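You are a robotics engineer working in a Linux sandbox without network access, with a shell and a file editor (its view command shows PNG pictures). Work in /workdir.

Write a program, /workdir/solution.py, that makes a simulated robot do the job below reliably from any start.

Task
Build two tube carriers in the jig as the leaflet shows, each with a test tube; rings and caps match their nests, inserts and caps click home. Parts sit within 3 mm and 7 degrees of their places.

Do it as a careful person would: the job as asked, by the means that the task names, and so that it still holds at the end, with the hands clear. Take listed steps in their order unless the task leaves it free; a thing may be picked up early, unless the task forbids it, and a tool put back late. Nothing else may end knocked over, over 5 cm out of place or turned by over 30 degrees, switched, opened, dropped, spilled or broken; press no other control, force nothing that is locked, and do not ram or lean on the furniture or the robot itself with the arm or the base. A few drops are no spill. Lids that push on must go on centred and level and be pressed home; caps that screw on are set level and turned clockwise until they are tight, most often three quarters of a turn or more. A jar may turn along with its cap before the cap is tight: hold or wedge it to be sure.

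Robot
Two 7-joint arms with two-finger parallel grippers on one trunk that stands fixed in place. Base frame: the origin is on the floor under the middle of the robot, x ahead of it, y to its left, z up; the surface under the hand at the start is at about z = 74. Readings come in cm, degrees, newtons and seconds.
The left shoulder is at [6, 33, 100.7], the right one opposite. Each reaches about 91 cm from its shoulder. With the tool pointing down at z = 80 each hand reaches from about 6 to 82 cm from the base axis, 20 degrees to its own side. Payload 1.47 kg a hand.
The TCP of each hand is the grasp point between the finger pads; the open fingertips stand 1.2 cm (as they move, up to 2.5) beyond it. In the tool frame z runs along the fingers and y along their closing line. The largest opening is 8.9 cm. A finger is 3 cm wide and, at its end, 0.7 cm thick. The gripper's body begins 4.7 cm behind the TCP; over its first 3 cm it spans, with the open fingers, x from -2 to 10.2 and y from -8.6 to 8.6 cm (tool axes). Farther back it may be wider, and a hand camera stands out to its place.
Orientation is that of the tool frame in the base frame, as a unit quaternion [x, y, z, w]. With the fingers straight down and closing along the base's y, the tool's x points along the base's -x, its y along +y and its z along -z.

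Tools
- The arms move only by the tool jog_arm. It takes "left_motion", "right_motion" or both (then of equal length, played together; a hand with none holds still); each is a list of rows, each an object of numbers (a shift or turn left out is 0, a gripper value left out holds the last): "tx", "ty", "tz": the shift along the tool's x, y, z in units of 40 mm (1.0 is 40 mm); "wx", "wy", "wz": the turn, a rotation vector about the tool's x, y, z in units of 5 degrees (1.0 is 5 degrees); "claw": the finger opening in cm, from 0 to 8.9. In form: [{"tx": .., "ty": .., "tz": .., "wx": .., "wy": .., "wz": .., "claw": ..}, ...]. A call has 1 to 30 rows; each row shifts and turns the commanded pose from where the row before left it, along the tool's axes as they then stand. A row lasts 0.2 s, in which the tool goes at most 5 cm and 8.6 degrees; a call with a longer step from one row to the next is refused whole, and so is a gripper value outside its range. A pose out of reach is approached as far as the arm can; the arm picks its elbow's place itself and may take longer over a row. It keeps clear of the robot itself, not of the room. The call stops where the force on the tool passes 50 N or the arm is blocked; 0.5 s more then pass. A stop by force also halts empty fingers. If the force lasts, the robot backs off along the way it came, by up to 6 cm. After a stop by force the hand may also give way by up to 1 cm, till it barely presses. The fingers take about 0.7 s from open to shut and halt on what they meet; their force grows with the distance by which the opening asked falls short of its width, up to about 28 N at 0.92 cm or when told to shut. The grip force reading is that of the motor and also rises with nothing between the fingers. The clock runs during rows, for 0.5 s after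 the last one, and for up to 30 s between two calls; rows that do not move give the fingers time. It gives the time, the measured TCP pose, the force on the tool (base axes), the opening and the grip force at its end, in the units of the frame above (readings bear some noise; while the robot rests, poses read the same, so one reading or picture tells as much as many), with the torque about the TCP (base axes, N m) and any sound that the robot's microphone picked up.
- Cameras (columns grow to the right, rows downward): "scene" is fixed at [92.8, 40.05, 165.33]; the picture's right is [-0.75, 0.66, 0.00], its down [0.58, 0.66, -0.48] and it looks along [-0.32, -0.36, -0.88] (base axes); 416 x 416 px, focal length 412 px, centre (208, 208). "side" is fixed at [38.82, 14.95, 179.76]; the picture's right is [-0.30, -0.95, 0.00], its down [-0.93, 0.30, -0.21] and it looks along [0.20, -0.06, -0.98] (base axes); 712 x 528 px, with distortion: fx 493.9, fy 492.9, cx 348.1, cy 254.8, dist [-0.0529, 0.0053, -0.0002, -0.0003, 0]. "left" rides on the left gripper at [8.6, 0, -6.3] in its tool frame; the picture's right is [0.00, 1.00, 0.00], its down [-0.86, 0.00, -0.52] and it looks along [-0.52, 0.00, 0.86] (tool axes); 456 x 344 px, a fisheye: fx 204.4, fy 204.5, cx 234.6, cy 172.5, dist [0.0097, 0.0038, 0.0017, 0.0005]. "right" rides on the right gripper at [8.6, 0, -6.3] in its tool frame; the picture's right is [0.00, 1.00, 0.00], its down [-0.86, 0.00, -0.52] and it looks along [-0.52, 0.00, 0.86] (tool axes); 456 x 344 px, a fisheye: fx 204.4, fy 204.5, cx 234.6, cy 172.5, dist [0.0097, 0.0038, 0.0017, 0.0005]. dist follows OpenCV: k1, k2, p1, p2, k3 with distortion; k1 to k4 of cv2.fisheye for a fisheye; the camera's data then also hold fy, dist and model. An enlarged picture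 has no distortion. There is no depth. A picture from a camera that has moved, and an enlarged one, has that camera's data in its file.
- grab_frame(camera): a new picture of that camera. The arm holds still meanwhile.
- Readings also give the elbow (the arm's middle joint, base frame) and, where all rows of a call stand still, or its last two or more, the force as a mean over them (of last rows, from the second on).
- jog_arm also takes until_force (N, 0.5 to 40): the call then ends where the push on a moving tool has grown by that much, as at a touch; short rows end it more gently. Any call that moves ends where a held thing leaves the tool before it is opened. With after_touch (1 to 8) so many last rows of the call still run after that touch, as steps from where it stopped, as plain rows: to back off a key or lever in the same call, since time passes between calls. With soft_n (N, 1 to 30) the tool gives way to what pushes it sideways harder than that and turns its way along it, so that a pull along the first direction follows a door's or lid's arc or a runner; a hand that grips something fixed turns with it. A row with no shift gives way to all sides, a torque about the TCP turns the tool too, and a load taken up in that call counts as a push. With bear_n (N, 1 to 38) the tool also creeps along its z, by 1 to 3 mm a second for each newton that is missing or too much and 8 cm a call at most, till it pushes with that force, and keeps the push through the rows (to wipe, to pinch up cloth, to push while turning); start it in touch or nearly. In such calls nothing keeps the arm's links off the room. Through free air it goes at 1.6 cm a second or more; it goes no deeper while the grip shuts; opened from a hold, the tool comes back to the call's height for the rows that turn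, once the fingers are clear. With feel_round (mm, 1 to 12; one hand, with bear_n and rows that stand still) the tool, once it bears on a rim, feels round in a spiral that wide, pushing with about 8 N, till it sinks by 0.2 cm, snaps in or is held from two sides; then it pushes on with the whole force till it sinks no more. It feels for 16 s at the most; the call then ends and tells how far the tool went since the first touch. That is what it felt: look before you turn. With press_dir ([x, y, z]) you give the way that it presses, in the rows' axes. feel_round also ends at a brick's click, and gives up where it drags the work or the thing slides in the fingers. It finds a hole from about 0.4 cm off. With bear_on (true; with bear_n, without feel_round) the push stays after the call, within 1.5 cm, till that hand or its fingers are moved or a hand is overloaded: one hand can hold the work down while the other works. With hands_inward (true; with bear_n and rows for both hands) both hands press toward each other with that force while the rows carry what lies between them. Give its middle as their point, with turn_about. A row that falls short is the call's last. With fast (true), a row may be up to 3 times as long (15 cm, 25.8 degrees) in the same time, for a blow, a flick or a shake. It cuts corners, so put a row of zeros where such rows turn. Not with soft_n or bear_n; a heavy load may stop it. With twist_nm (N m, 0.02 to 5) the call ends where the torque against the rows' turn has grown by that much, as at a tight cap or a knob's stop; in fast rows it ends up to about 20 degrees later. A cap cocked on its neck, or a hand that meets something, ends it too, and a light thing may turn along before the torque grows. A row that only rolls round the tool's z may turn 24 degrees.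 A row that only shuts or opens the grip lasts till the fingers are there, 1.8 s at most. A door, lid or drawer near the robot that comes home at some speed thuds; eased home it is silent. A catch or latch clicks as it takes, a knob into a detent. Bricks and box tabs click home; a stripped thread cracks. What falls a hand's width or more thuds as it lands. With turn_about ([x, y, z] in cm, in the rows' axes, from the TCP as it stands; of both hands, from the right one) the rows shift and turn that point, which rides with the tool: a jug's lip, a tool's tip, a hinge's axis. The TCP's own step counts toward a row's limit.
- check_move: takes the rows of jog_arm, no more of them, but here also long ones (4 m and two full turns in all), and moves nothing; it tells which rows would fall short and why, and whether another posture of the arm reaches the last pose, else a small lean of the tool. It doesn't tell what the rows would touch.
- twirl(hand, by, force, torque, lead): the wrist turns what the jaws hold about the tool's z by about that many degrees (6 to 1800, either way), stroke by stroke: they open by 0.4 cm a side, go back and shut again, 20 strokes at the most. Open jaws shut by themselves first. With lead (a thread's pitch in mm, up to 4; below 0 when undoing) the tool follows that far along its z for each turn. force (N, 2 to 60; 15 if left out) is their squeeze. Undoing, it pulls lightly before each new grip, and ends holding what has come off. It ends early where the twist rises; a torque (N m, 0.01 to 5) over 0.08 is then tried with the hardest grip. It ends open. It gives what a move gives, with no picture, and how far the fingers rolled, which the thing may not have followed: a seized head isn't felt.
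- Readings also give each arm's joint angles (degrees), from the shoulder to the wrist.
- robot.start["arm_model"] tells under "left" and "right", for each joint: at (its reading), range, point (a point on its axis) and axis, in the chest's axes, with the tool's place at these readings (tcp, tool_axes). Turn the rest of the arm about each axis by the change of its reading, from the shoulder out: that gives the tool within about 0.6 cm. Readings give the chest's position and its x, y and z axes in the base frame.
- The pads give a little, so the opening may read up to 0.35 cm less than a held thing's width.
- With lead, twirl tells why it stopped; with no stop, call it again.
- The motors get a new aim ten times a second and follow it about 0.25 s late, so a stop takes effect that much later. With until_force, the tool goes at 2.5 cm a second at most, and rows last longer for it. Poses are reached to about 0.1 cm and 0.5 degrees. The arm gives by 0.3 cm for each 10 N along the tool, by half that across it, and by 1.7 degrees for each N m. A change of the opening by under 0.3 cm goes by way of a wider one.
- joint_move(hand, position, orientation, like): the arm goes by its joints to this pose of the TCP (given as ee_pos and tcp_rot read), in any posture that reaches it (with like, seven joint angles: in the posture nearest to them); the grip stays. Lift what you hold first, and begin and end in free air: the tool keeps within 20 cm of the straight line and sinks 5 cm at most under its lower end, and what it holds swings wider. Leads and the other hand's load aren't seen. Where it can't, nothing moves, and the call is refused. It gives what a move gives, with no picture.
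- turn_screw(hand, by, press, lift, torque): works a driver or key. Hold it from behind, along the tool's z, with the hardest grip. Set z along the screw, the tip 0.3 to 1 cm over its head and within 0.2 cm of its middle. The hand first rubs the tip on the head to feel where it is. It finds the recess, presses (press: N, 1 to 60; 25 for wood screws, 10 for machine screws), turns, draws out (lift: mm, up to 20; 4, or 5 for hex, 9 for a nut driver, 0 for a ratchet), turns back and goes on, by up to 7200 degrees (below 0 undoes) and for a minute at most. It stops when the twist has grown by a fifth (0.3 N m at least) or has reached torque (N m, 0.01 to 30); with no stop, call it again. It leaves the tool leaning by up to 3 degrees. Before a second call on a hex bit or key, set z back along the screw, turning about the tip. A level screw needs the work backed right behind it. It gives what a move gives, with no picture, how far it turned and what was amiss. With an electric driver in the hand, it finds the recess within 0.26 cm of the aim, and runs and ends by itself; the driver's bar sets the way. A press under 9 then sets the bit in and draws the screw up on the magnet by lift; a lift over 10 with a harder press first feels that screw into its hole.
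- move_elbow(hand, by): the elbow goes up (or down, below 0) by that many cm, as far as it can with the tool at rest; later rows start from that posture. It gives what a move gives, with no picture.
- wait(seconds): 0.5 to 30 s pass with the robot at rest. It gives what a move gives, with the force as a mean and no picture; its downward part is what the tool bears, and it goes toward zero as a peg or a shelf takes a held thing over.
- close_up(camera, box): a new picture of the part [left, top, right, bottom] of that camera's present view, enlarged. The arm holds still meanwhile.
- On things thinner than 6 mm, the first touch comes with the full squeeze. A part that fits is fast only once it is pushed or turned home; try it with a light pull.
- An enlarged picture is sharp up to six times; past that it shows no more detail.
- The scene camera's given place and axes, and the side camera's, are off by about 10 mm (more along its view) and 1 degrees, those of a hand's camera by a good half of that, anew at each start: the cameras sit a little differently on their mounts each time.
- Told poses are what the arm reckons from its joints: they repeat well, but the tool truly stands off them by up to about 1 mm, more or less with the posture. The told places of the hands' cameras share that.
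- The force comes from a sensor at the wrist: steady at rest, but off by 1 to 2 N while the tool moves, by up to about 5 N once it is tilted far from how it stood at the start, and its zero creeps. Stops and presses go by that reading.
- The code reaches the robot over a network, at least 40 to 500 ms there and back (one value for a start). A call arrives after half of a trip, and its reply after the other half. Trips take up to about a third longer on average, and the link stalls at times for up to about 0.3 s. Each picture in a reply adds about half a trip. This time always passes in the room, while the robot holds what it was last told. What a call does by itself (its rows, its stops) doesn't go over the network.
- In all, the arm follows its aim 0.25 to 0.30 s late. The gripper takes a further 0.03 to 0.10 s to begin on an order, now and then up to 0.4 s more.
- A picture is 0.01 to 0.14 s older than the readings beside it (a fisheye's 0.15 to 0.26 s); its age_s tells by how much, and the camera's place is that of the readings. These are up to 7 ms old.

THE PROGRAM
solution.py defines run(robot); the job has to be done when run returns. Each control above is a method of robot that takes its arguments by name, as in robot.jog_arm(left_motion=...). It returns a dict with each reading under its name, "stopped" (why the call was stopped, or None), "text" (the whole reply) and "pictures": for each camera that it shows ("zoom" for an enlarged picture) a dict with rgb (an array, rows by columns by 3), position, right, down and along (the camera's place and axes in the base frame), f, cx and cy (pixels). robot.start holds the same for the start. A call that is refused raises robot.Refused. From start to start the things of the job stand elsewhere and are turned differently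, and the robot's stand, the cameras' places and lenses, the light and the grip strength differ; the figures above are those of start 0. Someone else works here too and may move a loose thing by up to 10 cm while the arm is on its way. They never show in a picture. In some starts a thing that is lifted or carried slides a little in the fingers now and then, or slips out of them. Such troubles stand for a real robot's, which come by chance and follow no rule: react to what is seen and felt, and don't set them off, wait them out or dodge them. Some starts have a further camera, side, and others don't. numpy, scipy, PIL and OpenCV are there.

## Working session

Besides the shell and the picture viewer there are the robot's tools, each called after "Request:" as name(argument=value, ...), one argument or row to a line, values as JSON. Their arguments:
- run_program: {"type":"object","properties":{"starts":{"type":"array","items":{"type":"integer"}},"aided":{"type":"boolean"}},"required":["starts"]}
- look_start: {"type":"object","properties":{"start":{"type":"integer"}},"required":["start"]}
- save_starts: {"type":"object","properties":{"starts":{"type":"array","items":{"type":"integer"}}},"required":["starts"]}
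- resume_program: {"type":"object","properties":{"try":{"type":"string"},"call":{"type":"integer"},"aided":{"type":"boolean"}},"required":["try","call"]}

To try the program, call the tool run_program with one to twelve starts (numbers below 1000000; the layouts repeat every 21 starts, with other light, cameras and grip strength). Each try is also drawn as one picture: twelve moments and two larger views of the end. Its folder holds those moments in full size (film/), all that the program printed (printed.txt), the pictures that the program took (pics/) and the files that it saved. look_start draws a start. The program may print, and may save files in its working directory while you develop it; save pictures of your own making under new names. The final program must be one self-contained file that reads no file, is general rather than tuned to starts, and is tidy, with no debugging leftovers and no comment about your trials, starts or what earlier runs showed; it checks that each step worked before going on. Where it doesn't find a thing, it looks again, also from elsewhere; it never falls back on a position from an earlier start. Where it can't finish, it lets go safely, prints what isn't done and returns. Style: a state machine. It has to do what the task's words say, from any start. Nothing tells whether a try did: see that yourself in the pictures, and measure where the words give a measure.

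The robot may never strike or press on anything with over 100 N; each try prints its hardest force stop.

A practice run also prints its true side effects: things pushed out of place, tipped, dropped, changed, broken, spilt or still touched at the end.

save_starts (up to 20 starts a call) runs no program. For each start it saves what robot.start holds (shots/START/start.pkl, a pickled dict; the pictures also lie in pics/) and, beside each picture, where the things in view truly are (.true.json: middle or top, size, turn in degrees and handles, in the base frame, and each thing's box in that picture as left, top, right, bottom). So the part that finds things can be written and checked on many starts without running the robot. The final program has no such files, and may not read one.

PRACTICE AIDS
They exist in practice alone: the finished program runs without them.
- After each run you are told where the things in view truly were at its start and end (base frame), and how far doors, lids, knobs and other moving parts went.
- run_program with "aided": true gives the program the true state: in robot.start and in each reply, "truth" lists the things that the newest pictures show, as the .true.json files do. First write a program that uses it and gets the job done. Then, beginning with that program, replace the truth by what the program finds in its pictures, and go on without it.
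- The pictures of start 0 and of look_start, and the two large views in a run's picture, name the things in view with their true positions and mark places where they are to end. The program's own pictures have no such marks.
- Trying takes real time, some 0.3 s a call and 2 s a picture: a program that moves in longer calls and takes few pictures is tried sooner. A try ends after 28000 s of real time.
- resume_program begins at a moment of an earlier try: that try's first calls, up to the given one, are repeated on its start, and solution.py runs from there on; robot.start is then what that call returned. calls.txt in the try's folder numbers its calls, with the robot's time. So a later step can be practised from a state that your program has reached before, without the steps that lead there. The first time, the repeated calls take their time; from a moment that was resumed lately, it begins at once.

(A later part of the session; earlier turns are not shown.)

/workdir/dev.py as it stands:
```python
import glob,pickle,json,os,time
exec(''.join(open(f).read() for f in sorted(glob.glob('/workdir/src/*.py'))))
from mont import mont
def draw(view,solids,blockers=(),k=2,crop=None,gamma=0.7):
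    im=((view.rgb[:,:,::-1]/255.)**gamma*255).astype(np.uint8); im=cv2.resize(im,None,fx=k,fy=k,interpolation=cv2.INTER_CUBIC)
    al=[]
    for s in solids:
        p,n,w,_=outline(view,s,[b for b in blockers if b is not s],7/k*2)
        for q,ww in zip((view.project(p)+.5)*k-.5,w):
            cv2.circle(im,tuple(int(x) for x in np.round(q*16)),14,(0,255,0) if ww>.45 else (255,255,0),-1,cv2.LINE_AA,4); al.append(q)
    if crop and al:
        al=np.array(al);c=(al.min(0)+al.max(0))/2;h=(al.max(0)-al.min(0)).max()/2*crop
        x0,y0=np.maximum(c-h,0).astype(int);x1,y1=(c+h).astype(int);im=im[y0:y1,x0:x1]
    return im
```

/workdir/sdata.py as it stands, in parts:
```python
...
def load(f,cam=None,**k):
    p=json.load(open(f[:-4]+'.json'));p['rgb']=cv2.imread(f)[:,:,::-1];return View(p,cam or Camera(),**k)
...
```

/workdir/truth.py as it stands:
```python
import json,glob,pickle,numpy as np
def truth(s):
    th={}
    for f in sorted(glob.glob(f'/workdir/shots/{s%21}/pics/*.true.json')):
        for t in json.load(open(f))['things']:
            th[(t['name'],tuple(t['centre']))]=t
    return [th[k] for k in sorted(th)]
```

Request:
run_program(
  starts=[20,41,21,23,25,27,30,34,35,38,39,40],
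)

```text
start 20: the program ran to its end; ended at 664 s after 230 calls; force stops 0; side effects: none; picture: runs/020_start20/film.png
truly, at the start (base frame, cm): carrier jig middle [59.2, -14.5, 75.0], turned 0.0 degrees; carrier foot middle [58.6, -2.0, 74.9], turned 147.0 degrees; ballast ring middle [70.5, 0.5, 74.4], turned -150.0 degrees; carrier body middle [65.2, 0.4, 75.8], turned -178.0 degrees; marker ring middle [63.6, -35.5, 74.9], turned 101.0 degrees; empty test tube middle [55.3, -37.0, 78.2], turned -55.0 degrees; carrier foot middle [47.3, 16.7, 74.9], turned -99.0 degrees; ballast ring middle [41.3, 18.0, 74.4], turned -55.0 degrees; carrier body middle [48.5, 0.1, 75.8], turned 140.0 degrees; marker ring middle [76.1, -45.5, 74.5], turned 153.0 degrees; empty test tube middle [69.6, -9.6, 77.8], turned -6.0 degrees; carrier insert middle [42.4, -29.4, 75.8], turned 60.0 degrees; test tube cap middle [57.3, -43.2, 74.8], turned 1.0 degrees; carrier insert middle [71.6, -16.1, 75.8], turned -174.0 degrees; test tube cap middle [73.4, -24.9, 74.8], turned -179.0 degrees; carrier parts tray middle [62.5, 14.5, 74.5], turned -90.0 degrees
truly, at the end (base frame, cm): carrier jig middle [59.1, -14.4, 75.0], turned 0.0 degrees; carrier foot middle [63.2, -14.2, 76.5], turned 76.0 degrees; ballast ring middle [55.2, -14.2, 77.0], turned -177.0 degrees; carrier body middle [63.2, -14.2, 78.4], turned 111.0 degrees; marker ring middle [55.2, -14.1, 77.1], turned 123.0 degrees; empty test tube middle [55.2, -14.2, 81.5], turned -30.0 degrees; carrier foot middle [55.2, -14.2, 76.5], turned -122.0 degrees; ballast ring middle [63.2, -14.2, 77.0], turned -93.0 degrees; carrier body middle [55.2, -14.2, 78.4], turned 133.0 degrees;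 marker ring middle [63.2, -14.1, 77.1], turned -178.0 degrees; empty test tube middle [63.3, -14.1, 81.5], turned -6.0 degrees; carrier insert middle [55.2, -14.2, 79.2], turned 75.0 degrees; test tube cap middle [55.2, -14.2, 85.0], turned 103.0 degrees; carrier insert middle [63.2, -14.2, 79.2], turned 151.0 degrees; test tube cap middle [63.3, -14.1, 85.0], turned -158.0 degrees; ring and tube tray middle [62.5, -30.5, 75.4], turned -90.0 degrees
Both carriers are built.

start 41: the program ran to its end; ended at 526 s after 226 calls; force stops 0; side effects: none; picture: runs/020_start41/film.png
truly, at the start (base frame, cm): carrier jig middle [59.2, -14.5, 75.0], turned 0.0 degrees; carrier foot middle [58.6, -2.0, 74.9], turned 147.0 degrees; ballast ring middle [70.5, 0.5, 74.4], turned -150.0 degrees; carrier body middle [65.2, 0.4, 75.8], turned -178.0 degrees; marker ring middle [63.6, -35.5, 74.9], turned 101.0 degrees; empty test tube middle [55.3, -37.0, 78.2], turned -55.0 degrees; carrier foot middle [47.3, 16.7, 74.9], turned -99.0 degrees; ballast ring middle [41.3, 18.0, 74.4], turned -55.0 degrees; carrier body middle [48.5, 0.1, 75.8], turned 140.0 degrees; marker ring middle [76.1, -45.5, 74.5], turned 153.0 degrees; empty test tube middle [69.6, -9.6, 77.8], turned -6.0 degrees; carrier insert middle [42.4, -29.4, 75.8], turned 60.0 degrees; test tube cap middle [57.3, -43.2, 74.8], turned 1.0 degrees; carrier insert middle [71.6, -16.1, 75.8], turned -174.0 degrees; test tube cap middle [73.4, -24.9, 74.8], turned -179.0 degrees; carrier parts tray middle [62.5, 14.5, 74.5], turned -90.0 degrees
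truly, at the end (base frame, cm): carrier jig middle [59.2, -14.5, 75.0], turned 0.0 degrees; carrier foot middle [55.2, -14.3, 76.5], turned 138.0 degrees; ballast ring middle [63.2, -14.2, 77.0], turned -149.0 degrees; carrier body middle [63.2, -14.2, 78.4], turned 149.0 degrees; marker ring middle [55.2, -14.2, 77.1], turned 135.0 degrees; empty test tube middle [55.3, -14.2, 81.5], turned -31.0 degrees; carrier foot middle [63.2, -14.2, 76.5], turned -132.0 degrees; ballast ring middle [55.2, -14.2, 77.0], turned -87.0 degrees; carrier body middle [55.2, -14.2, 78.4], turned 123.0 degrees; marker ring middle [63.2, -14.1, 77.1], turned -178.0 degrees; empty test tube middle [63.3, -14.2, 81.5], turned -8.0 degrees; carrier insert middle [55.2, -14.3, 79.2], turned 76.0 degrees; test tube cap middle [55.3, -14.2, 85.0], turned 103.0 degrees; carrier insert middle [63.2, -14.2, 79.2], turned 151.0 degrees; test tube cap middle [63.3, -14.2, 85.0], turned -158.0 degrees; ring and tube tray middle [62.5, -30.5, 75.4], turned -90.0 degrees
Both carriers are built.

start 21: the program ran to its end; ended at 580 s after 227 calls; force stops 0; side effects: none; picture: runs/020_start21/film.png
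truly, at the start (base frame, cm): carrier jig middle [67.5, 2.0, 75.0], turned -90.0 degrees; carrier foot middle [62.3, 32.7, 75.3], turned -180.0 degrees; ballast ring middle [89.6, 29.2, 74.4], turned -130.0 degrees; carrier body middle [76.3, -1.2, 75.8], turned -107.0 degrees; marker ring middle [47.2, -22.2, 74.5], turned 130.0 degrees; empty test tube middle [67.2, -15.4, 78.2], turned 46.0 degrees; carrier foot middle [73.9, 25.1, 75.3], turned 32.0 degrees; ballast ring middle [78.1, 38.0, 74.4], turned 129.0 degrees; carrier body middle [50.2, 6.9, 75.8], turned -86.0 degrees; marker ring middle [47.4, 14.5, 74.5], turned 24.0 degrees; empty test tube middle [77.8, -26.0, 77.8], turned -105.0 degrees; carrier insert middle [65.2, -37.0, 75.8], turned -108.0 degrees; test tube cap middle [62.8, -21.1, 75.2], turned 91.0 degrees; carrier insert middle [56.8, -27.1, 75.8], turned -130.0 degrees; test tube cap middle [72.7, -8.7, 74.8], turned 156.0 degrees; ring and tube tray middle [67.5, -20.5, 75.4], turned -90.0 degrees
truly, at the end (base frame, cm): carrier jig middle [67.5, 2.0, 75.0], turned -90.0 degrees; carrier foot middle [67.7, -1.9, 76.5], turned 61.0 degrees; ballast ring middle [67.7, -2.0, 77.0], turned -161.0 degrees; carrier body middle [67.7, 6.0, 78.4], turned -114.0 degrees; marker ring middle [67.7, 6.0, 77.1], turned 159.0 degrees; empty test tube middle [67.8, -1.9, 81.5], turned 56.0 degrees; carrier foot middle [67.7, 6.0, 76.5], turned -1.0 degrees; ballast ring middle [67.7, 6.0, 77.0], turned 69.0 degrees; carrier body middle [67.7, -1.9, 78.4], turned -102.0 degrees; marker ring middle [67.7, -1.9, 77.1], turned 2.0 degrees; empty test tube middle [67.8, 6.0, 81.5], turned -79.0 degrees; carrier insert middle [67.7, -1.9, 79.2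], turned -81.0 degrees; test tube cap middle [67.8, 6.0, 85.0], turned 111.0 degrees; carrier insert middle [67.7, 6.0, 79.2], turned -106.0 degrees; test tube cap middle [67.8, -1.9, 85.0], turned 43.0 degrees; carrier parts tray middle [67.5, 24.5, 74.5], turned -90.0 degrees
Both carriers are built.

start 23: the program ran to its end; ended at 587 s after 245 calls; force stops 0; side effects: none; picture: runs/020_start23/film.png
truly, at the start (base frame, cm): carrier jig middle [61.7, -3.4, 75.0], turned 120.0 degrees; carrier foot middle [58.4, 41.0, 74.9], turned 49.0 degrees; ballast ring middle [61.3, 16.5, 74.8], turned 78.0 degrees; carrier body middle [33.3, 15.4, 75.8], turned -125.0 degrees; marker ring middle [53.0, -23.2, 74.9], turned -1.0 degrees; empty test tube middle [47.4, -15.6, 77.8], turned -154.0 degrees; carrier foot middle [56.2, 27.6, 75.3], turned 3.0 degrees; ballast ring middle [51.6, 12.4, 74.8], turned 121.0 degrees; carrier body middle [39.9, 33.0, 75.8], turned -110.0 degrees; marker ring middle [42.1, 7.1, 74.5], turned -158.0 degrees; empty test tube middle [70.8, -38.8, 77.8], turned 37.0 degrees; carrier insert middle [52.7, -17.6, 76.2], turned -64.0 degrees; test tube cap middle [43.8, -34.5, 74.8], turned 168.0 degrees; carrier insert middle [64.7, -28.8, 76.2], turned 153.0 degrees; test tube cap middle [73.3, -34.6, 74.8], turned 38.0 degrees; ring and tube tray middle [57.5, -25.5, 75.4], turned -90.0 degrees
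truly, at the end (base frame, cm): carrier jig middle [61.6, -3.4, 75.0], turned 120.0 degrees; carrier foot middle [63.4, -6.9, 76.5], turned 3.0 degrees; ballast ring middle [63.4, -6.9, 77.0], turned 59.0 degrees; carrier body middle [63.4, -6.9, 78.4], turned -127.0 degrees; marker ring middle [63.4, -6.8, 77.1], turned 61.0 degrees; empty test tube middle [59.5, 0.1, 81.5], turned -138.0 degrees; carrier foot middle [59.5, 0.0, 76.5], turned 59.0 degrees; ballast ring middle [59.5, 0.0, 77.0], turned 94.0 degrees; carrier body middle [59.5, 0.0, 78.4], turned -142.0 degrees; marker ring middle [59.5, -0.1, 77.1], turned -155.0 degrees; empty test tube middle [63.5, -6.8, 81.5], turned 65.0 degrees; carrier insert middle [63.4, -6.9, 79.2], turned -58.0 degrees; test tube cap middle [63.5, -6.8, 85.0], turned -167.0 degrees; carrier insert middle [59.5, 0.0, 79.2], turned 151.0 degrees; test tube cap middle [59.5, 0.1, 85.0], turned 59.0 degrees; ring and tube tray middle [57.5, -25.5, 75.4], turned -90.0 degrees
Both carriers are built.

start 25: the program ran to its end; ended at 640 s after 244 calls; force stops 0; side effects: none; picture: runs/020_start25/film.png
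truly, at the start (base frame, cm): carrier jig middle [57.5, -3.0, 75.0], turned -90.0 degrees; carrier foot middle [37.8, 5.9, 74.9], turned -4.0 degrees; ballast ring middle [54.0, 12.5, 74.8], turned -127.0 degrees; carrier body middle [60.4, 13.5, 76.2], turned 24.0 degrees; marker ring middle [56.7, -43.6, 74.5], turned -17.0 degrees; empty test tube middle [48.9, -30.1, 78.2], turned 10.0 degrees; carrier foot middle [52.4, 19.9, 75.3], turned -164.0 degrees; ballast ring middle [38.5, -2.9, 74.4], turned 177.0 degrees; carrier body middle [49.8, 36.6, 75.8], turned 173.0 degrees; marker ring middle [65.5, -2.8, 74.5], turned -90.0 degrees; empty test tube middle [66.1, -7.2, 77.8], turned 170.0 degrees; carrier insert middle [50.6, -37.0, 75.8], turned 143.0 degrees; test tube cap middle [65.1, -37.4, 74.8], turned -41.0 degrees; carrier insert middle [52.7, -30.2, 76.2], turned -134.0 degrees; test tube cap middle [81.9, -30.2, 74.8], turned 172.0 degrees; carrier parts tray middle [57.5, 19.5, 74.5], turned -90.0 degrees
truly, at the end (base frame, cm): carrier jig middle [57.5, -3.0, 75.0], turned -90.0 degrees; carrier foot middle [57.7, -6.9, 76.5], turned -28.0 degrees; ballast ring middle [57.8, -6.9, 77.0], turned -166.0 degrees; carrier body middle [57.7, -6.9, 78.4], turned -15.0 degrees; marker ring middle [57.7, 1.0, 77.1], turned 24.0 degrees; empty test tube middle [57.6, -7.0, 81.5], turned 32.0 degrees; carrier foot middle [57.7, 1.0, 76.5], turned -179.0 degrees; ballast ring middle [57.7, 1.0, 77.0], turned -167.0 degrees; carrier body middle [57.7, 1.0, 78.4], turned 136.0 degrees; marker ring middle [57.8, -6.9, 77.1], turned -30.0 degrees; empty test tube middle [57.6, 1.0, 81.5], turned -179.0 degrees; carrier insert middle [57.7, 1.0,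 79.2], turned -159.0 degrees; test tube cap middle [57.6, 1.0, 85.0], turned 74.0 degrees; carrier insert middle [57.7, -6.9, 79.2], turned -72.0 degrees; test tube cap middle [57.6, -7.0, 85.0], turned -166.0 degrees; ring and tube tray middle [57.5, -25.5, 75.4], turned -90.0 degrees
Both carriers are built.

start 27: the program ran to its end; ended at 705 s after 255 calls; force stops 0; side effects: none; picture: runs/020_start27/film.png
truly, at the start (base frame, cm): carrier jig middle [59.4, -2.5, 75.0], turned -101.0 degrees; carrier foot middle [50.7, 20.1, 75.3], turned -104.0 degrees; ballast ring middle [68.2, -3.3, 74.4], turned 12.0 degrees; carrier body middle [44.9, 49.1, 75.8], turned -1.0 degrees; marker ring middle [48.7, 1.7, 74.5], turned 105.0 degrees; empty test tube middle [62.8, -20.6, 78.2], turned -83.0 degrees; carrier foot middle [52.5, 33.7, 74.9], turned -37.0 degrees; ballast ring middle [52.5, 26.4, 74.8], turned 135.0 degrees; carrier body middle [76.4, 31.2, 75.8], turned -167.0 degrees; marker ring middle [36.5, -23.0, 74.5], turned 147.0 degrees; empty test tube middle [71.7, -32.7, 77.8], turned -3.0 degrees; carrier insert middle [59.8, -31.0, 76.2], turned -61.0 degrees; test tube cap middle [50.3, -10.8, 74.8], turned -29.0 degrees; carrier insert middle [52.3, -17.9, 76.2], turned 60.0 degrees; test tube cap middle [49.2, -33.6, 75.2], turned -164.0 degrees; ring and tube tray middle [57.5, -25.5, 75.4], turned -90.0 degrees
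truly, at the end (base frame, cm): carrier jig middle [59.4, -2.5, 75.0], turned -101.0 degrees; carrier foot middle [60.3, 1.5, 76.5], turned -72.0 degrees; ballast ring middle [58.8, -6.4, 77.0], turned 83.0 degrees; carrier body middle [58.8, -6.4, 78.4], turned -60.0 degrees; marker ring middle [60.3, 1.5, 77.1], turned 99.0 degrees; empty test tube middle [58.8, -6.4, 81.5], turned -70.0 degrees; carrier foot middle [58.8, -6.4, 76.5], turned -76.0 degrees; ballast ring middle [60.3, 1.5, 77.0], turned -166.0 degrees; carrier body middle [60.4, 1.5, 78.4], turned 165.0 degrees; marker ring middle [58.8, -6.3, 77.1], turned 172.0 degrees; empty test tube middle [60.3, 1.5, 81.5], turned 29.0 degrees; carrier insert middle [58.8, -6.4, 79.2], turned 118.0 degrees; test tube cap middle [60.3, 1.5, 85.0], turned -53.0 degrees; carrier insert middle [60.3, 1.5, 79.2], turned 77.0 degrees; test tube cap middle [58.8, -6.4, 85.0], turned -138.0 degrees; ring and tube tray middle [57.5, -25.5, 75.4], turned -90.0 degrees
Both carriers are built.

start 30: the program ran to its end; ended at 669 s after 290 calls; force stops 0; side effects: none; picture: runs/020_start30/film.png
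truly, at the start (base frame, cm): carrier jig middle [57.5, -13.0, 75.0], turned -90.0 degrees; carrier foot middle [44.7, 2.6, 74.9], turned -143.0 degrees; ballast ring middle [38.9, -11.9, 74.4], turned -22.0 degrees; carrier body middle [64.1, 31.5, 75.8], turned -20.0 degrees; marker ring middle [40.1, -31.5, 74.5], turned -132.0 degrees; empty test tube middle [66.7, -52.5, 77.8], turned -71.0 degrees; carrier foot middle [57.1, 34.9, 74.9], turned -31.0 degrees; ballast ring middle [65.2, -15.1, 74.4], turned -32.0 degrees; carrier body middle [39.2, -5.9, 75.8], turned -105.0 degrees; marker ring middle [61.7, -49.8, 74.5], turned -93.0 degrees; empty test tube middle [46.1, -21.6, 77.8], turned 6.0 degrees; carrier insert middle [38.0, -23.0, 75.8], turned 171.0 degrees; test tube cap middle [38.4, -41.1, 74.8], turned -67.0 degrees; carrier insert middle [46.6, -28.9, 75.8], turned -34.0 degrees; test tube cap middle [54.6, -26.8, 75.2], turned -93.0 degrees; carrier parts tray middle [57.5, 9.5, 74.5], turned -90.0 degrees
truly, at the end (base frame, cm): carrier jig middle [57.5, -13.0, 75.0], turned -90.0 degrees; carrier foot middle [57.7, -17.0, 76.5], turned -128.0 degrees; ballast ring middle [57.8, -8.9, 77.0], turned 11.0 degrees; carrier body middle [57.7, -8.9, 78.4], turned -57.0 degrees; marker ring middle [57.8, -8.9, 77.1], turned -110.0 degrees; empty test tube middle [57.7, -9.0, 81.5], turned -29.0 degrees; carrier foot middle [57.7, -8.9, 76.5], turned -73.0 degrees; ballast ring middle [57.7, -17.0, 77.0], turned -12.0 degrees; carrier body middle [57.6, -17.0, 78.4], turned -127.0 degrees; marker ring middle [57.6, -17.1, 77.1], turned -9.0 degrees; empty test tube middle [57.7, -16.9, 81.5], turned 6.0 degrees; carrier insert middle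 [57.7, -17.0, 79.2], turned -4.0 degrees; test tube cap middle [57.6, -9.0, 85.0], turned -29.0 degrees; carrier insert middle [57.7, -8.9, 79.2], turned -45.0 degrees; test tube cap middle [57.6, -16.9, 85.0], turned 16.0 degrees; ring and tube tray middle [57.5, -35.5, 75.4], turned -90.0 degrees
Both carriers are built.

start 34: the program ran to its end; ended at 375 s after 130 calls; force stops 0; side effects: none; picture: runs/020_start34/film.png
truly, at the start (base frame, cm): carrier jig middle [57.5, -8.0, 75.0], turned -90.0 degrees; carrier foot middle [42.6, 21.3, 74.9], turned 61.0 degrees; ballast ring middle [56.7, 14.2, 74.8], turned -90.0 degrees; carrier body middle [36.3, 17.7, 75.8], turned 7.0 degrees; marker ring middle [51.7, -33.0, 74.9], turned -76.0 degrees; empty test tube middle [40.1, -25.9, 77.8], turned -167.0 degrees; carrier foot middle [54.3, 22.8, 75.3], turned -24.0 degrees; ballast ring middle [53.3, 28.8, 74.4], turned -7.0 degrees; carrier body middle [40.0, -1.8, 75.8], turned 59.0 degrees; marker ring middle [44.6, -25.7, 74.5], turned 171.0 degrees; empty test tube middle [56.7, -40.0, 78.2], turned 41.0 degrees; carrier insert middle [42.9, -18.9, 75.8], turned 108.0 degrees; test tube cap middle [60.0, -37.2, 75.2], turned 3.0 degrees; carrier insert middle [43.3, -41.3, 75.8], turned -175.0 degrees; test tube cap middle [48.8, -7.8, 74.8], turned -158.0 degrees; ring and tube tray middle [57.5, -30.5, 75.4], turned -90.0 degrees
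truly, at the end (base frame, cm): carrier jig middle [57.5, -8.0, 75.0], turned -90.0 degrees; carrier foot middle [42.6, 21.3, 74.9], turned 61.0 degrees; ballast ring middle [56.7, 14.2, 74.8], turned -90.0 degrees; carrier body middle [36.3, 17.7, 75.8], turned 7.0 degrees; marker ring middle [51.7, -33.0, 74.9], turned -76.0 degrees; empty test tube middle [40.1, -25.9, 77.8], turned -167.0 degrees; carrier foot middle [54.3, 22.8, 75.3], turned -24.0 degrees; ballast ring middle [53.3, 28.8, 74.4], turned -7.0 degrees; carrier body middle [40.0, -1.8, 75.8], turned 59.0 degrees; marker ring middle [44.6, -25.7, 74.5], turned 171.0 degrees; empty test tube middle [56.7, -40.0, 78.2], turned 41.0 degrees; carrier insert middle [42.9, -18.9, 75.8], turned 108.0 degrees; test tube cap middle [60.0, -37.2, 75.2], turned 3.0 degrees; carrier insert middle [43.3, -41.3, 75.8], turned -175.0 degrees; test tube cap middle [48.8, -7.8, 74.8], turned -158.0 degrees; ring and tube tray middle [57.5, -30.5, 75.4], turned -90.0 degrees
Stopped, since a part was not found. Not done: foot in the yellow nest, foot in the blue nest, ballast ring in the yellow nest, ballast ring in the blue nest, body in the yellow nest, body in the blue nest, marker ring in the yellow nest, marker ring in the blue nest, insert in the yellow nest, insert in the blue nest, tube in the yellow nest, tube in the blue nest, cap in the yellow nest, cap in the blue nest.

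start 35: the program ran to its end; ended at 591 s after 234 calls; force stops 0; side effects: none; picture: runs/020_start35/film.png
truly, at the start (base frame, cm): carrier jig middle [66.3, -10.4, 75.0], turned 96.0 degrees; carrier foot middle [60.6, 31.0, 74.9], turned -178.0 degrees; ballast ring middle [42.2, -8.5, 74.4], turned 16.0 degrees; carrier body middle [73.6, 26.1, 75.8], turned 16.0 degrees; marker ring middle [77.5, -43.0, 74.5], turned -138.0 degrees; empty test tube middle [41.3, 0.9, 77.8], turned 141.0 degrees; carrier foot middle [50.8, 15.5, 74.9], turned 140.0 degrees; ballast ring middle [57.7, -16.5, 74.4], turned 140.0 degrees; carrier body middle [80.2, 36.4, 75.8], turned -4.0 degrees; marker ring middle [46.1, 3.1, 74.5], turned -13.0 degrees; empty test tube middle [63.4, -33.5, 78.2], turned -90.0 degrees; carrier insert middle [69.6, -37.8, 76.2], turned 138.0 degrees; test tube cap middle [72.9, -33.6, 74.8], turned 164.0 degrees; carrier insert middle [56.6, -36.6, 76.2], turned -81.0 degrees; test tube cap middle [64.8, -38.5, 75.2], turned 179.0 degrees; carrier parts tray middle [62.5, 14.5, 74.5], turned -90.0 degrees
truly, at the end (base frame, cm): carrier jig middle [66.3, -10.4, 75.0], turned 96.0 degrees; carrier foot middle [65.7, -6.4, 76.5], turned 151.0 degrees; ballast ring middle [65.7, -6.5, 77.0], turned 8.0 degrees; carrier body middle [66.6, -14.4, 78.4], turned -57.0 degrees; marker ring middle [66.6, -14.4, 77.1], turned -113.0 degrees; empty test tube middle [65.8, -6.5, 81.5], turned 122.0 degrees; carrier foot middle [66.6, -14.4, 76.5], turned 148.0 degrees; ballast ring middle [66.6, -14.4, 77.0], turned 90.0 degrees; carrier body middle [65.7, -6.5, 78.4], turned -39.0 degrees; marker ring middle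 [65.8, -6.5, 77.1], turned -20.0 degrees; empty test tube middle [66.7, -14.3, 81.5], turned -73.0 degrees; carrier insert middle [65.7, -6.4, 79.2], turned 176.0 degrees; test tube cap middle [66.7, -14.3, 85.0], turned -179.0 degrees; carrier insert middle [66.6, -14.4, 79.2], turned -51.0 degrees; test tube cap middle [65.8, -6.5, 85.0], turned -152.0 degrees; ring and tube tray middle [62.5, -30.5, 75.4], turned -90.0 degrees
Both carriers are built.

start 38: the program ran to its end; ended at 513 s after 225 calls; force stops 0; side effects: none; picture: runs/020_start38/film.png
truly, at the start (base frame, cm): carrier jig middle [66.5, 0.6, 75.0], turned -88.0 degrees; carrier foot middle [75.4, 39.7, 74.9], turned 173.0 degrees; ballast ring middle [66.6, 26.2, 74.8], turned -35.0 degrees; carrier body middle [56.1, 17.7, 76.2], turned 35.0 degrees; marker ring middle [85.2, -25.5, 74.5], turned -138.0 degrees; empty test tube middle [52.3, -15.3, 77.8], turned 171.0 degrees; carrier foot middle [47.9, 11.2, 74.9], turned 158.0 degrees; ballast ring middle [42.4, 10.3, 74.4], turned -102.0 degrees; carrier body middle [60.6, 29.5, 76.2], turned -149.0 degrees; marker ring middle [45.3, 2.5, 74.5], turned 74.0 degrees; empty test tube middle [64.8, -17.1, 78.2], turned 47.0 degrees; carrier insert middle [39.7, -4.9, 75.8], turned -33.0 degrees; test tube cap middle [50.4, -40.1, 74.8], turned 127.0 degrees; carrier insert middle [66.5, -35.8, 75.8], turned 22.0 degrees; test tube cap middle [63.8, -23.2, 75.2], turned 120.0 degrees; ring and tube tray middle [62.5, -20.5, 75.4], turned -90.0 degrees
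truly, at the end (base frame, cm): carrier jig middle [66.4, 0.6, 75.0], turned -88.0 degrees; carrier foot middle [66.5, 4.7, 76.5], turned 141.0 degrees; ballast ring middle [66.6, 4.7, 77.0], turned -54.0 degrees; carrier body middle [66.8, -3.4, 78.4], turned 16.0 degrees; marker ring middle [66.6, 4.7, 77.1], turned -113.0 degrees; empty test tube middle [66.9, -3.5, 81.5], turned 178.0 degrees; carrier foot middle [66.8, -3.4, 76.5], turned 155.0 degrees; ballast ring middle [66.8, -3.4, 77.0], turned -103.0 degrees; carrier body middle [66.5, 4.7, 78.4], turned -170.0 degrees; marker ring middle [66.8, -3.4, 77.1], turned 81.0 degrees; empty test tube middle [66.5, 4.6, 81.5], turned 63.0 degrees; carrier insert middle [66.5, 4.7, 79.2], turned -10.0 degrees; test tube cap middle [66.5, 4.6, 85.0], turned 169.0 degrees; carrier insert middle [66.8, -3.4, 79.2], turned 63.0 degrees; test tube cap middle [66.9, -3.5, 85.0], turned 154.0 degrees; carrier parts tray middle [62.5, 24.5, 74.5], turned -90.0 degrees
Both carriers are built.

start 39: the program ran to its end; ended at 556 s after 231 calls; force stops 0; side effects: none; picture: runs/020_start39/film.png
truly, at the start (base frame, cm): carrier jig middle [62.5, -3.0, 75.0], turned -90.0 degrees; carrier foot middle [71.3, 3.5, 74.9], turned -50.0 degrees; ballast ring middle [60.4, 22.2, 74.8], turned -117.0 degrees; carrier body middle [70.0, 12.7, 76.2], turned 145.0 degrees; marker ring middle [73.4, -8.0, 74.5], turned -177.0 degrees; empty test tube middle [52.3, -25.0, 77.8], turned -95.0 degrees; carrier foot middle [64.9, 44.7, 74.9], turned 30.0 degrees; ballast ring middle [63.7, 37.9, 74.4], turned -157.0 degrees; carrier body middle [54.1, 1.7, 75.8], turned -174.0 degrees; marker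 ring middle [72.0, -42.0, 74.5], turned -77.0 degrees; empty test tube middle [38.2, -19.9, 77.8], turned 179.0 degrees; carrier insert middle [63.7, -31.0, 76.2], turned 117.0 degrees; test tube cap middle [72.8, -2.9, 74.8], turned 61.0 degrees; carrier insert middle [40.9, -24.0, 75.8], turned 90.0 degrees; test tube cap middle [72.1, -27.9, 75.2], turned -106.0 degrees; carrier parts tray middle [62.5, 19.5, 74.5], turned -90.0 degrees
truly, at the end (base frame, cm): carrier jig middle [62.5, -3.0, 75.0], turned -90.0 degrees; carrier foot middle [62.7, 1.0, 76.5], turned -78.0 degrees; ballast ring middle [62.7, -7.0, 77.0], turned -140.0 degrees; carrier body middle [62.7, -7.0, 78.4], turned 114.0 degrees; marker ring middle [62.8, 1.0, 77.1], turned 162.0 degrees; empty test tube middle [62.6, 1.1, 81.5], turned -78.0 degrees; carrier foot middle [62.7, -7.0, 76.5], turned -17.0 degrees; ballast ring middle [62.8, 1.0, 77.0], turned 165.0 degrees; carrier body middle [62.7, 1.0, 78.4], turned 165.0 degrees; marker ring middle [62.7, -7.0, 77.1], turned -44.0 degrees; empty test tube middle [62.8, -6.9, 81.5], turned -178.0 degrees; carrier insert middle [62.7, -7.0, 79.2], turned 120.0 degrees; test tube cap middle [62.6, 1.1, 85.0], turned 68.0 degrees; carrier insert middle [62.7, 1.0, 79.2], turned 117.0 degrees; test tube cap middle [62.7, -7.0, 85.0], turned -86.0 degrees; ring and tube tray middle [63.9, -24.7, 75.4], turned -85.0 degrees
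Both carriers are built.

start 40: the program ran to its end; ended at 625 s after 230 calls; force stops 0; side effects: none; picture: runs/020_start40/film.png
truly, at the start (base frame, cm): carrier jig middle [57.5, -3.0, 75.0], turned -90.0 degrees; carrier foot middle [36.8, 26.4, 74.9], turned 128.0 degrees; ballast ring middle [48.3, 5.7, 74.4], turned 97.0 degrees; carrier body middle [36.1, 12.7, 75.8], turned -123.0 degrees; marker ring middle [37.0, -38.3, 74.5], turned 21.0 degrees; empty test tube middle [81.7, -31.3, 77.8], turned -81.0 degrees; carrier foot middle [70.0, 38.4, 74.9], turned 108.0 degrees; ballast ring middle [65.5, -4.0, 74.4], turned -149.0 degrees; carrier body middle [52.7, 22.2, 76.2], turned 132.0 degrees; marker ring middle [72.1, -38.7, 74.5], turned -116.0 degrees; empty test tube middle [65.3, -26.3, 78.2], turned 36.0 degrees; carrier insert middle [59.4, -37.2, 75.8], turned 22.0 degrees; test tube cap middle [61.6, -45.0, 74.8], turned 1.0 degrees; carrier insert middle [39.8, -16.0, 75.8], turned -163.0 degrees; test tube cap middle [66.9, 2.1, 74.8], turned 44.0 degrees; ring and tube tray middle [57.5, -25.5, 75.4], turned -90.0 degrees
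truly, at the end (base frame, cm): carrier jig middle [57.5, -3.0, 75.0], turned -90.0 degrees; carrier foot middle [57.7, 1.0, 76.5], turned 109.0 degrees; ballast ring middle [57.8, 1.0, 77.0], turned 75.0 degrees; carrier body middle [57.8, -7.0, 78.4], turned -152.0 degrees; marker ring middle [57.8, 1.0, 77.1], turned 64.0 degrees; empty test tube middle [57.8, -7.1, 81.5], turned -56.0 degrees; carrier foot middle [57.7, -7.0, 76.5], turned 67.0 degrees; ballast ring middle [57.8, -7.0, 77.0], turned -127.0 degrees; carrier body middle [57.8, 1.0, 78.4], turned 114.0 degrees; marker ring middle [57.8, -7.1, 77.1], turned -84.0 degrees; empty test tube middle [57.8, 1.0, 81.5], turned 62.0 degrees; carrier insert middle [57.7, -7.0, 79.2], turned 25.0 degrees; test tube cap middle [57.8, 1.0, 85.0], turned 48.0 degrees; carrier insert middle [57.7, 1.0, 79.2], turned -141.0 degrees; test tube cap middle [57.8, -7.1, 85.0], turned 42.0 degrees; ring and tube tray middle [57.5, -25.5, 75.4], turned -90.0 degrees
Both carriers are built.
```

```bash
cd /workdir; cp -r src src_020; cut -c1-200 runs/020_start34/log.txt | head -40; python3 lg.py runs/020_start39 | cut -c1-190
```

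```text
SURVEY>CALIBRATE t15 cpu12 j3 36  
CALIBRATE>SURVEY t83 cpu27 j3 33 [-0.3,0.22,0.49][-0.3,0.2,-0.46] [0.11,-0.17,0.26][-0.26,0.01,-0.25][57.55,-4.04,75.7] [57.64,-12.05,75.7] 
     posture left [-26.0,-14.0,7.0,126.0,2.0,68.0,-2.0] [-19.0,-14.0,0.0,126.0,0.0,68.0,0.0] [-19.0,-14.0,-0.0,126.0,0.0,68.0,0.0]
     posture right [-29.0,-14.0,9.0,126.0,3.0,68.0,-2.0] [-19.0,-14.0,0.0,126.0,-0.0,68.0,-0.0] [-19.0,-14.0,-0.0,126.0,-0.0,68.0,0.0]
SURVEY>CALIBRATE t103 cpu13 j3 2  
CALIBRATE>SURVEY t174 cpu30 j3 56 [-0.2,0.31,0.46][-0.02,-0.04,-0.14] [0.07,-0.24,0.26][-0.36,0.14,-0.05][57.63,-4.03,75.7] [57.69,-12.04,75.7] 
     posture left [3.0,-16.0,-20.0,127.0,-5.0,68.0,5.0] [-19.0,-14.0,0.0,126.0,0.0,68.0,0.0] [-18.0,-14.0,-1.0,126.0,0.0,68.0,0.0]
     posture right [-71.0,-21.0,46.0,126.0,16.0,70.0,-14.0] [-19.0,-14.0,0.0,126.0,-0.0,68.0,-0.0] [-18.0,-14.0,-0.0,126.0,-0.0,68.0,0.0]
SURVEY>CALIBRATE t195 cpu18 j3 -8  
CALIBRATE>SURVEY t273 cpu30 j3 56 [-0.25,0.31,0.48][-0.1,0.1,-0.35] [0.26,-0.43,0.27][-0.88,-0.36,0.21][57.65,-4.02,75.7] [57.68,-12.04,75.7] 
     posture left [-2.0,-15.0,-15.0,126.0,-4.0,68.0,3.0] [-19.0,-14.0,0.0,126.0,0.0,68.0,0.0] [-16.0,-14.0,-3.0,127.0,-1.0,68.0,0.0]
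     posture right [-70.0,-20.0,45.0,125.0,15.0,70.0,-13.0] [-19.0,-14.0,0.0,126.0,-0.0,68.0,-0.0] [-19.0,-14.0,-0.0,126.0,-0.0,68.0,0.0]
SURVEY>CALIBRATE t294 cpu13 j3 -1  
CALIBRATE>SURVEY t367 cpu32 j3 56 [-0.23,0.27,0.42][-0.19,-0.06,-0.11] [-0.01,-0.28,0.27][-0.47,0.39,-0.25][57.61,-4.06,75.7] [57.72,-12.08,75.7] 
SURVEY>FINISH t367 cpu0 j3 56  a part was not found
FINISH>DONE t375 cpu0 j3 44  a part was not found
== runs/020_start39
CHOOSE>INSPECT t262 white body blue left w3.2 cost 0.2 at [70.0,12.8,74.4] tw 0 tilt 0 op 1.5 put tw -0 tilt 0 
  IDENT o017 body at [70.0,12.8,76.2] -> q0.84 [69.7,14.7,76.4] [0.02,-0.11,0.99] 
INSPECT>CHOOSE t266 cpu16 j3 7 o018 q0.17 v1.0 d[0.54,-1.11,0.01] a0.0 
CHOOSE>INSPECT t266 white body blue left w3.2 cost 0.8 at [69.6,14.9,74.6] ax [0.0,-0.1,1.0] tw -60 tilt 8 op 1.5 put tw 0 tilt 2 
  IDENT o019 body at [69.7,14.7,76.4] -> q0.22 [68.7,21.5,76.9] [0.31,-0.94,-0.16] 
INSPECT>LOOK_ROUND t286 o020 q0.04 v1.0 d[-0.18,-0.55,-0.0] a0.8 
LOOK_ROUND>SEARCH t299  
SEARCH>CHOOSE t299 missing {} holders 2 
feel 0 postures 0 | FINISH>DONE t556 cpu0 j3 -1  
```

```bash
cd /workdir && for s in 20 41 21 23 25 27 30 35 38 40; do python3 lg.py runs/020_start$s | cut -c1-160; done
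```

```text
== runs/020_start20
CHOOSE>INSPECT t95 white foot blue right w1.2 cost 0.9 at [58.6,-2.0,74.0] tw 0 tilt 0 op 1.5 put tw -0 tilt 0 
  IDENT o001 foot at [58.6,-2.0,74.9] -> q0.00 [58.6,-2.0,75.7] [0.0,0.0,1.0] 
INSPECT>LOOK_ROUND t129 o002 q0.00 v0.0 d[0.0,0.0,0.0] a0.0 
LOOK_ROUND>SEARCH t143  
SEARCH>CHOOSE t143 missing {} holders 0 
feel 1 postures 1 | FINISH>DONE t664 cpu0 j3 -10  
== runs/020_start41
CHOOSE>INSPECT t254 white body blue right w3.2 cost 0.2 at [65.0,0.5,74.0] tw 50 tilt 0 op 1.5 put tw -0 tilt -0 
  IDENT o016 body at [65.0,0.5,75.8] -> q0.00 [65.0,0.5,77.6] [0.0,0.0,1.0] 
INSPECT>LOOK_ROUND t261 cpu10 j3 25 o017 q0.00 v0.0 d[0.0,0.0,0.0] a0.0 
LOOK_ROUND>SEARCH t277  
SEARCH>CHOOSE t277 missing {} holders 2 
feel 0 postures 1 | FINISH>DONE t526 cpu0 j3 -4  
== runs/020_start21
CHOOSE>INSPECT t85 white foot yellow left w1.2 cost 1.2 at [73.9,25.0,74.4] tw 10 tilt 0 op 1.5 put tw 0 tilt -0 
  IDENT o001 foot at [73.9,25.0,75.2] -> q0.12 [76.4,27.0,77.6] [-0.14,-0.86,-0.5] 
INSPECT>LOOK_ROUND t124 o002 q0.05 v1.0 d[-1.25,1.01,-0.0] a0.0 
LOOK_ROUND>SEARCH t134  
SEARCH>CHOOSE t134 missing {} holders 2 
feel 0 postures 0 | FINISH>DONE t580 cpu0 j3 10  
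== runs/020_start23
CHOOSE>INSPECT t160 white foot blue left w1.2 cost 2.4 at [56.3,27.6,74.4] tw -79 tilt 0 op 1.5 put tw -0 tilt 0 
INSPECT>GRASP t168 o005 q0.79 v1.0 d[0.13,0.04,0.04] a0.0 
ALIGN>CARRY t176 o006 q0.40 v0.4 d[-0.01,-0.08,0.08] a0.2 
CARRY>SET_DOWN t180  
     {'until_force': 3} err [-9.64,-31.53,-0.35] F [0.4,0.1,0.0] w 1.2 TOUCH10 
SET_DOWN>CHOOSE t185  
CHOOSE>INSPECT t512 blue cap blue right w1.7 cost 0.0 at [73.4,-34.5,74.0] tw 0 tilt 0 op 1.5 put tw -0 tilt 0 
  IDENT o041 cap at [73.4,-34.5,74.8] -> q0.00 [73.4,-34.5,75.5] [0.0,0.0,1.0] 
INSPECT>LOOK_ROUND t522 o042 q0.00 v0.0 d[0.0,0.0,0.0] a0.0 
LOOK_ROUND>SEARCH t530  
SEARCH>CHOOSE t530 missing {} holders 2 
feel 2 postures 1 | FINISH>DONE t587 cpu0 j3 40  
== runs/020_start25
CHOOSE>INSPECT t253 steel ballast ring blue right w2.5 cost 1.2 at [53.9,12.6,74.4] tw 30 tilt 0 op 1.5 put tw 0 tilt -0 
INSPECT>GRASP t265 o011 q0.71 v1.0 d[0.13,0.09,0.03] a0.0 
     {} rel [-7.49,-8.37,2.84] F [0.3,2.0,0.4] w 0.0 the held thing left the tool; the commanded pose is now the measured one 
CARRY>LOOK_ROUND t275  
LOOK_ROUND>SEARCH t280  
SEARCH>CHOOSE t280 missing {} holders 2 
CHOOSE>INSPECT t565 blue cap blue right w1.7 cost 1.6 at [82.0,-30.1,74.0] tw 0 tilt -16 op 1.5 put tw -0 tilt -16 
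INSPECT>GRASP t572 o039 q0.77 v1.0 d[0.13,0.08,-0.01] a0.0 
ALIGN>SEAT t582 o040 q0.83 v0.8 d[0.08,0.1,-0.1] a0.4 | q0.72 v0.8 d[-0.0,-0.04,0.01] a0.2 
     {'until_force': 10} rel [-0.02,0.0,1.45] F [-0.1,-0.4,0.1] w 1.72  
     {'until_force': 7} rel [-0.23,-0.05,-0.09] F [-0.6,-0.4,6.6] w 1.72  
CHECK>PRESS t591 o041 q0.82 v1.0 d[0.14,-0.0,-0.02] a0.3 
     {'until_force': 9} err [-25.31,22.52,11.07] F [0.4,-0.2,1.8] w 0.0 TOUCH9 {'heard': 'snap'}
PRESS>CHECK t601  
CHECK>CHOOSE t601 o042 q0.76 v1.0 d[0.13,-0.03,-0.01] a0.6 
feel 0 postures 0 | FINISH>DONE t640 cpu0 j3 -2  
== runs/020_start27
CHOOSE>INSPECT t444 red insert blue right w2.6 cost 0.6 at [60.0,-30.9,74.4] tw -30 tilt 0 op 1.5 put tw -0 tilt 0 
INSPECT>GRASP t452 o029 q0.76 v0.9 d[0.09,0.12,0.05] a0.0 
GRASP>CHOOSE t460  
CHOOSE>INSPECT t460 red insert blue right w2.6 cost 1.2 at [59.9,-31.0,74.5] tw 10 tilt 0 op 1.5 put tw 0 tilt 0 
  IDENT o030 insert at [59.9,-31.0,76.2] -> q0.00 [59.9,-31.0,78.0] [0.0,0.0,1.0] 
INSPECT>LOOK_ROUND t464 o031 q0.00 v0.0 d[0.0,0.0,0.0] a0.0 
LOOK_ROUND>SEARCH t478  
  IDENT o032 insert at [53.7,-27.9,75.6] -> q0.89 [53.7,-27.9,75.6] [-0.81,0.58,0.13] 
SEARCH>CHOOSE t492 cpu24 j3 35 missing {} holders 2 
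CHOOSE>INSPECT t492 red insert blue right w2.7 cost 12.4 at [55.1,-28.9,75.3] ax [-0.8,0.6,0.1] tw 137 tilt 24 op 1.5 put tw -52 tilt -58 nest False 
INSPECT>GRASP t519 o033 q0.89 v1.0 d[-0.05,0.08,0.04] a0.2 
CARRY>SET_DOWN t534  
     {'until_force': 3} err [-15.74,5.6,0.32] F [-0.2,0.1,0.0] w 2.68 TOUCH11 
SET_DOWN>CHOOSE t540  
feel 1 postures 2 | FINISH>DONE t705 cpu0 j3 0  
== runs/020_start30
CHOOSE>INSPECT t360 red insert yellow right w2.6 cost 0.0 at [37.9,-22.8,74.0] tw 0 tilt 0 op 1.5 put tw -0 tilt -0 
INSPECT>GRASP t366 o026 q0.71 v1.0 d[-0.01,0.17,0.05] a0.0 
     {} rel [4.24,0.74,4.58] F [-1.1,0.5,-0.4] w 0.0 the held thing left the tool; the commanded pose is now the measured one 
CARRY>LOOK_ROUND t376  
LOOK_ROUND>SEARCH t381  
  IDENT o027 insert at [54.1,-11.3,76.7] -> q0.00 [54.1,-11.3,78.4] [0.0,0.0,1.0] 
  IDENT o028 insert at [57.7,-8.9,76.7] -> q0.00 [57.7,-8.9,78.4] [0.0,0.0,1.0] 
  IDENT o029 insert at [57.7,-16.9,76.7] -> q0.00 [57.7,-16.9,78.4] [0.0,0.0,1.0] 
SEARCH>SURVEY t407 cpu32 j3 28 missing {('insert', 'red'): 1} holders 2 
SURVEY>SEARCH t433  
SEARCH>SURVEY t433 missing {('insert', 'red'): 1} holders 2 
SURVEY>SEARCH t452  
  IDENT o030 insert at [38.0,-30.7,75.2] -> q0.85 [38.0,-30.8,75.2] [0.69,0.71,0.14] 
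SEARCH>CHOOSE t465 cpu23 j3 22 missing {} holders 2 
CHOOSE>INSPECT t502 red insert blue right w2.7 cost 17.5 at [36.8,-32.1,74.9] ax [0.7,0.7,0.1] tw 40 tilt 8 op 1.5 put tw -41 tilt -57 nest False 
INSPECT>GRASP t507 o034 q0.84 v1.0 d[-0.01,0.08,0.06] a0.1 
CARRY>SET_DOWN t517  
     {'until_force': 3} err [-2.4,13.53,1.77] F [-0.9,0.5,0.7] w 2.69 TOUCH9 
SET_DOWN>CHOOSE t521  
feel 1 postures 5 | FINISH>DONE t669 cpu0 j3 0  
== runs/020_start35
CHOOSE>INSPECT t159 white foot yellow right w1.2 cost 2.0 at [50.8,15.6,74.0] tw -40 tilt 0 op 1.5 put tw -0 tilt 0 
INSPECT>GRASP t172 o005 q0.59 v1.0 d[-0.04,-0.0,0.03] a0.0 
ALIGN>CARRY t182 o006 q0.44 v0.8 d[-0.07,-0.03,0.09] a0.2 
CARRY>SET_DOWN t190  
     {'until_force': 3} err [-8.71,-35.68,-0.02] F [0.4,0.1,0.8] w 1.2 TOUCH10 
SET_DOWN>CHOOSE t195  
feel 0 postures 0 | FINISH>DONE t591 cpu0 j3 29  
== runs/020_start38
feel 1 postures 0 | FINISH>DONE t513 cpu0 j3 10  
== runs/020_start40
CHOOSE>INSPECT t229 steel ballast ring yellow right w2.5 cost 1.1 at [48.2,5.7,74.0] tw 30 tilt 0 op 1.5 put tw 0 tilt -0 
  IDENT o010 ballast ring at [48.2,5.7,74.4] -> q0.12 [47.7,8.5,76.0] [0.8,-0.59,0.07] 
INSPECT>LOOK_ROUND t236 o011 q0.15 v1.0 d[0.54,-0.1,-0.0] a0.0 
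LOOK_ROUND>SEARCH t252  
SEARCH>CHOOSE t252 missing {} holders 2 
feel 0 postures 0 | FINISH>DONE t625 cpu0 j3 18  
```

```bash
cd /workdir && ls runs/020_start34/pics | head -40 | tr '\n' ' '; python3 - <<'E'
import json,glob
for f in glob.glob('shots/18/pics/*.true.json')+glob.glob('shots/18/*.true.json'):
    d=json.load(open(f)); d=d['things'] if isinstance(d,dict) else d
    for t in d:
        if 'tray' in t['name']: print(f,t['name'],t['centre'],t.get('yaw'))
E
cat sdata.py | head -30; cat plantest.py | head -40
```

```text
000_left.json 000_left.png 000_right.json 000_right.png 000_scene.json 000_scene.png 000_side.json 000_side.png 003_zoom.json 003_zoom.png 004_zoom.json 004_zoom.png 006_zoom.json 006_zoom.png 007_zoom.json 007_zoom.png 010_zoom.json 010_zoom.png 011_zoom.json 011_zoom.png 013_zoom.json 013_zoom.png 014_zoom.json 014_zoom.png 018_zoom.json 018_zoom.png 021_zoom.json 021_zoom.png 024_zoom.json 024_zoom.png 027_zoom.json 027_zoom.png 031_zoom.json 031_zoom.png 034_zoom.json 034_zoom.png 037_zoom.json 037_zoom.png 040_zoom.json 040_zoom.png shots/18/pics/000_side.true.json carrier parts tray [62.5, 19.5, 74.5] -90.0
shots/18/pics/000_scene.true.json carrier parts tray [62.5, 19.5, 74.5] -90.0
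shots/18/pics/000_right.true.json carrier parts tray [62.5, 19.5, 74.5] -90.0
shots/18/pics/000_left.true.json carrier parts tray [62.5, 19.5, 74.5] -90.0
from dev import *
from truth import truth
NAME={'ballast ring':'ballast ring','carrier body':'body','carrier foot':'foot','carrier insert':'insert','empty test tube':'tube','marker ring':'marker ring','test tube cap':'cap'}
def load(f,cam=None,**k):
    p=json.load(open(f[:-4]+'.json'));p['rgb']=cv2.imread(f)[:,:,::-1];return View(p,cam or Camera(),**k)
RUNS=sorted(glob.glob('runs/007_*')+glob.glob('runs/008_*'))
def tiles(r):
    C=[Camera(),Camera()]
    V=[load(f,C[i%2]) for i,f in enumerate(sorted(glob.glob(r+'/pics/*zoom.png'))[:8])]
    for k in(0,1): C[k].table_colour=np.median(np.concatenate([v.rgb.reshape(-1,3) for v in V[k::2]]),0)
    return V
def parts(r): return [(NAME[t['name']],np.array([*t['centre'][:2],max(t['foot_top_z'][0],74)]),t['tilt']) for t in truth(int(r.split('start')[1])) if t['name'] in NAME]
RUNS2=sorted(glob.glob('runs/009_*'))
def calibrated(r):
    V=tiles(r);C,N=pickle.load(open(r+'/cal.pkl','rb'))
    for i,v in enumerate(V): v.camera.mount=C[i%2][0];v.correct(v.camera.mount)
    b=Bench();b.nests=[Nest(c,Solid(NEST,p)) for c,p in N];b.chart(V);return V,b
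import re
def cams(r):
    l=[x for x in open(r+'/log.txt') if x.startswith('CALIBRATE>SEARCH')][0];a=[np.array(eval(x)) for x in re.findall(r'\[[^\]]*\]',l)]
    V=tiles(r);C=[V[0].camera,V[1].camera]
    for k in(0,1): C[k].mount=np.r_[a[2*k],np.radians(a[2*k+1])]
    for v in V: v.correct(v.camera.mount)
    b=Bench();b.nests=[Nest(c,Solid(NEST,p)) for c,p in zip(('yellow','blue'),a[4:])];b.chart(V);b.holders=find_holders(V,b)
    return V,b
from sdata import *
import sys
class Rb:
    def __init__(s,st): s.start=st
def setup(n):
    st=pickle.load(open(f'shots/{n}/start.pkl','rb'));link=Link(Rb(st));H=[Hand(link,'left'),Hand(link,'right')]
    for h in H: h.route.__func__
    return H
def bench_of(r):
    fn=r+'/bench.pkl'
    if not os.path.exists(fn):
        V,b=cams(r);pickle.dump(([(n.colour,n.solid.base) for n in b.nests],[h.base for h in b.holders],[(t.origin,t.axes,t.low,t.high) for t in b.trays+[b.leaflet]],b.limits),open(fn,'wb'))
    N,Ho,Bl,lim=pickle.load(open(fn,'rb'));b=Bench();b.nests=[Nest(c,Solid(NEST,p)) for c,p in N];b.holders=[Solid(HOLDER,p) for p in Ho]
    b.trays=[Block(*x) for x in Bl[:-1]];b.leaflet=Block(*Bl[-1]);b.limits=lim
    for n,p,t in parts(r):
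        s=Solid(KINDS[n].shape,p)
        if t>10: s=toppled_poses(KINDS[n])[-1][0];s=s.moved(np.array([*p[:2],74])-s.middle*[1,1,0])
        b.loose.append(Part(KINDS[n],'x',s))
    return b
def chain(H,b,part,nest):
    out=[]
    for _ in range(5):
        t=time.time();p=plan_trip(H,b,part,nest)
        if not p: return out+['NONE %.0fs'%(time.time()-t)],False
        out.append(f'{p.hand.side[0]} c{p.cost:.0f} tw{p.hand.twist(p.grasp):.0f} t{p.grasp.tilt}>{p.put.tilt:.0f} w{p.pinch.width:.1f}+{p.opening-p.pinch.width:.1f} {time.time()-t:.0f}s')
        if p.to_nest: return out,True
        s=out_of_tool(into_tool(part.solid,p.grasp.point,p.grasp.axes),p.put.point,p.put.axes)
        lean=angle_between(s.axis,UP)
        if part.kind.symmetric and lean>90: lean=180-lean
        if lean<part.kind.tipping+3: s=centred(s.shape,s.middle,UP).resting_on(74)
        part.solid=s
    return out+['LOOP'],False
RS=[r for r in sorted(glob.glob('runs/015_*')+glob.glob('runs/016_*'))]
if __name__=='__main__':
    H=setup(0)
    for r in RS[int(sys.argv[1])::2]:
        b=bench_of(r);t0=time.time()
        for k in KINDS.values():
            for nest in b.nests:
                part=[p for p in b.loose if p.kind is k][0];at=np.round(part.solid.middle,1);o,ok=chain(H,b,part,nest)
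```

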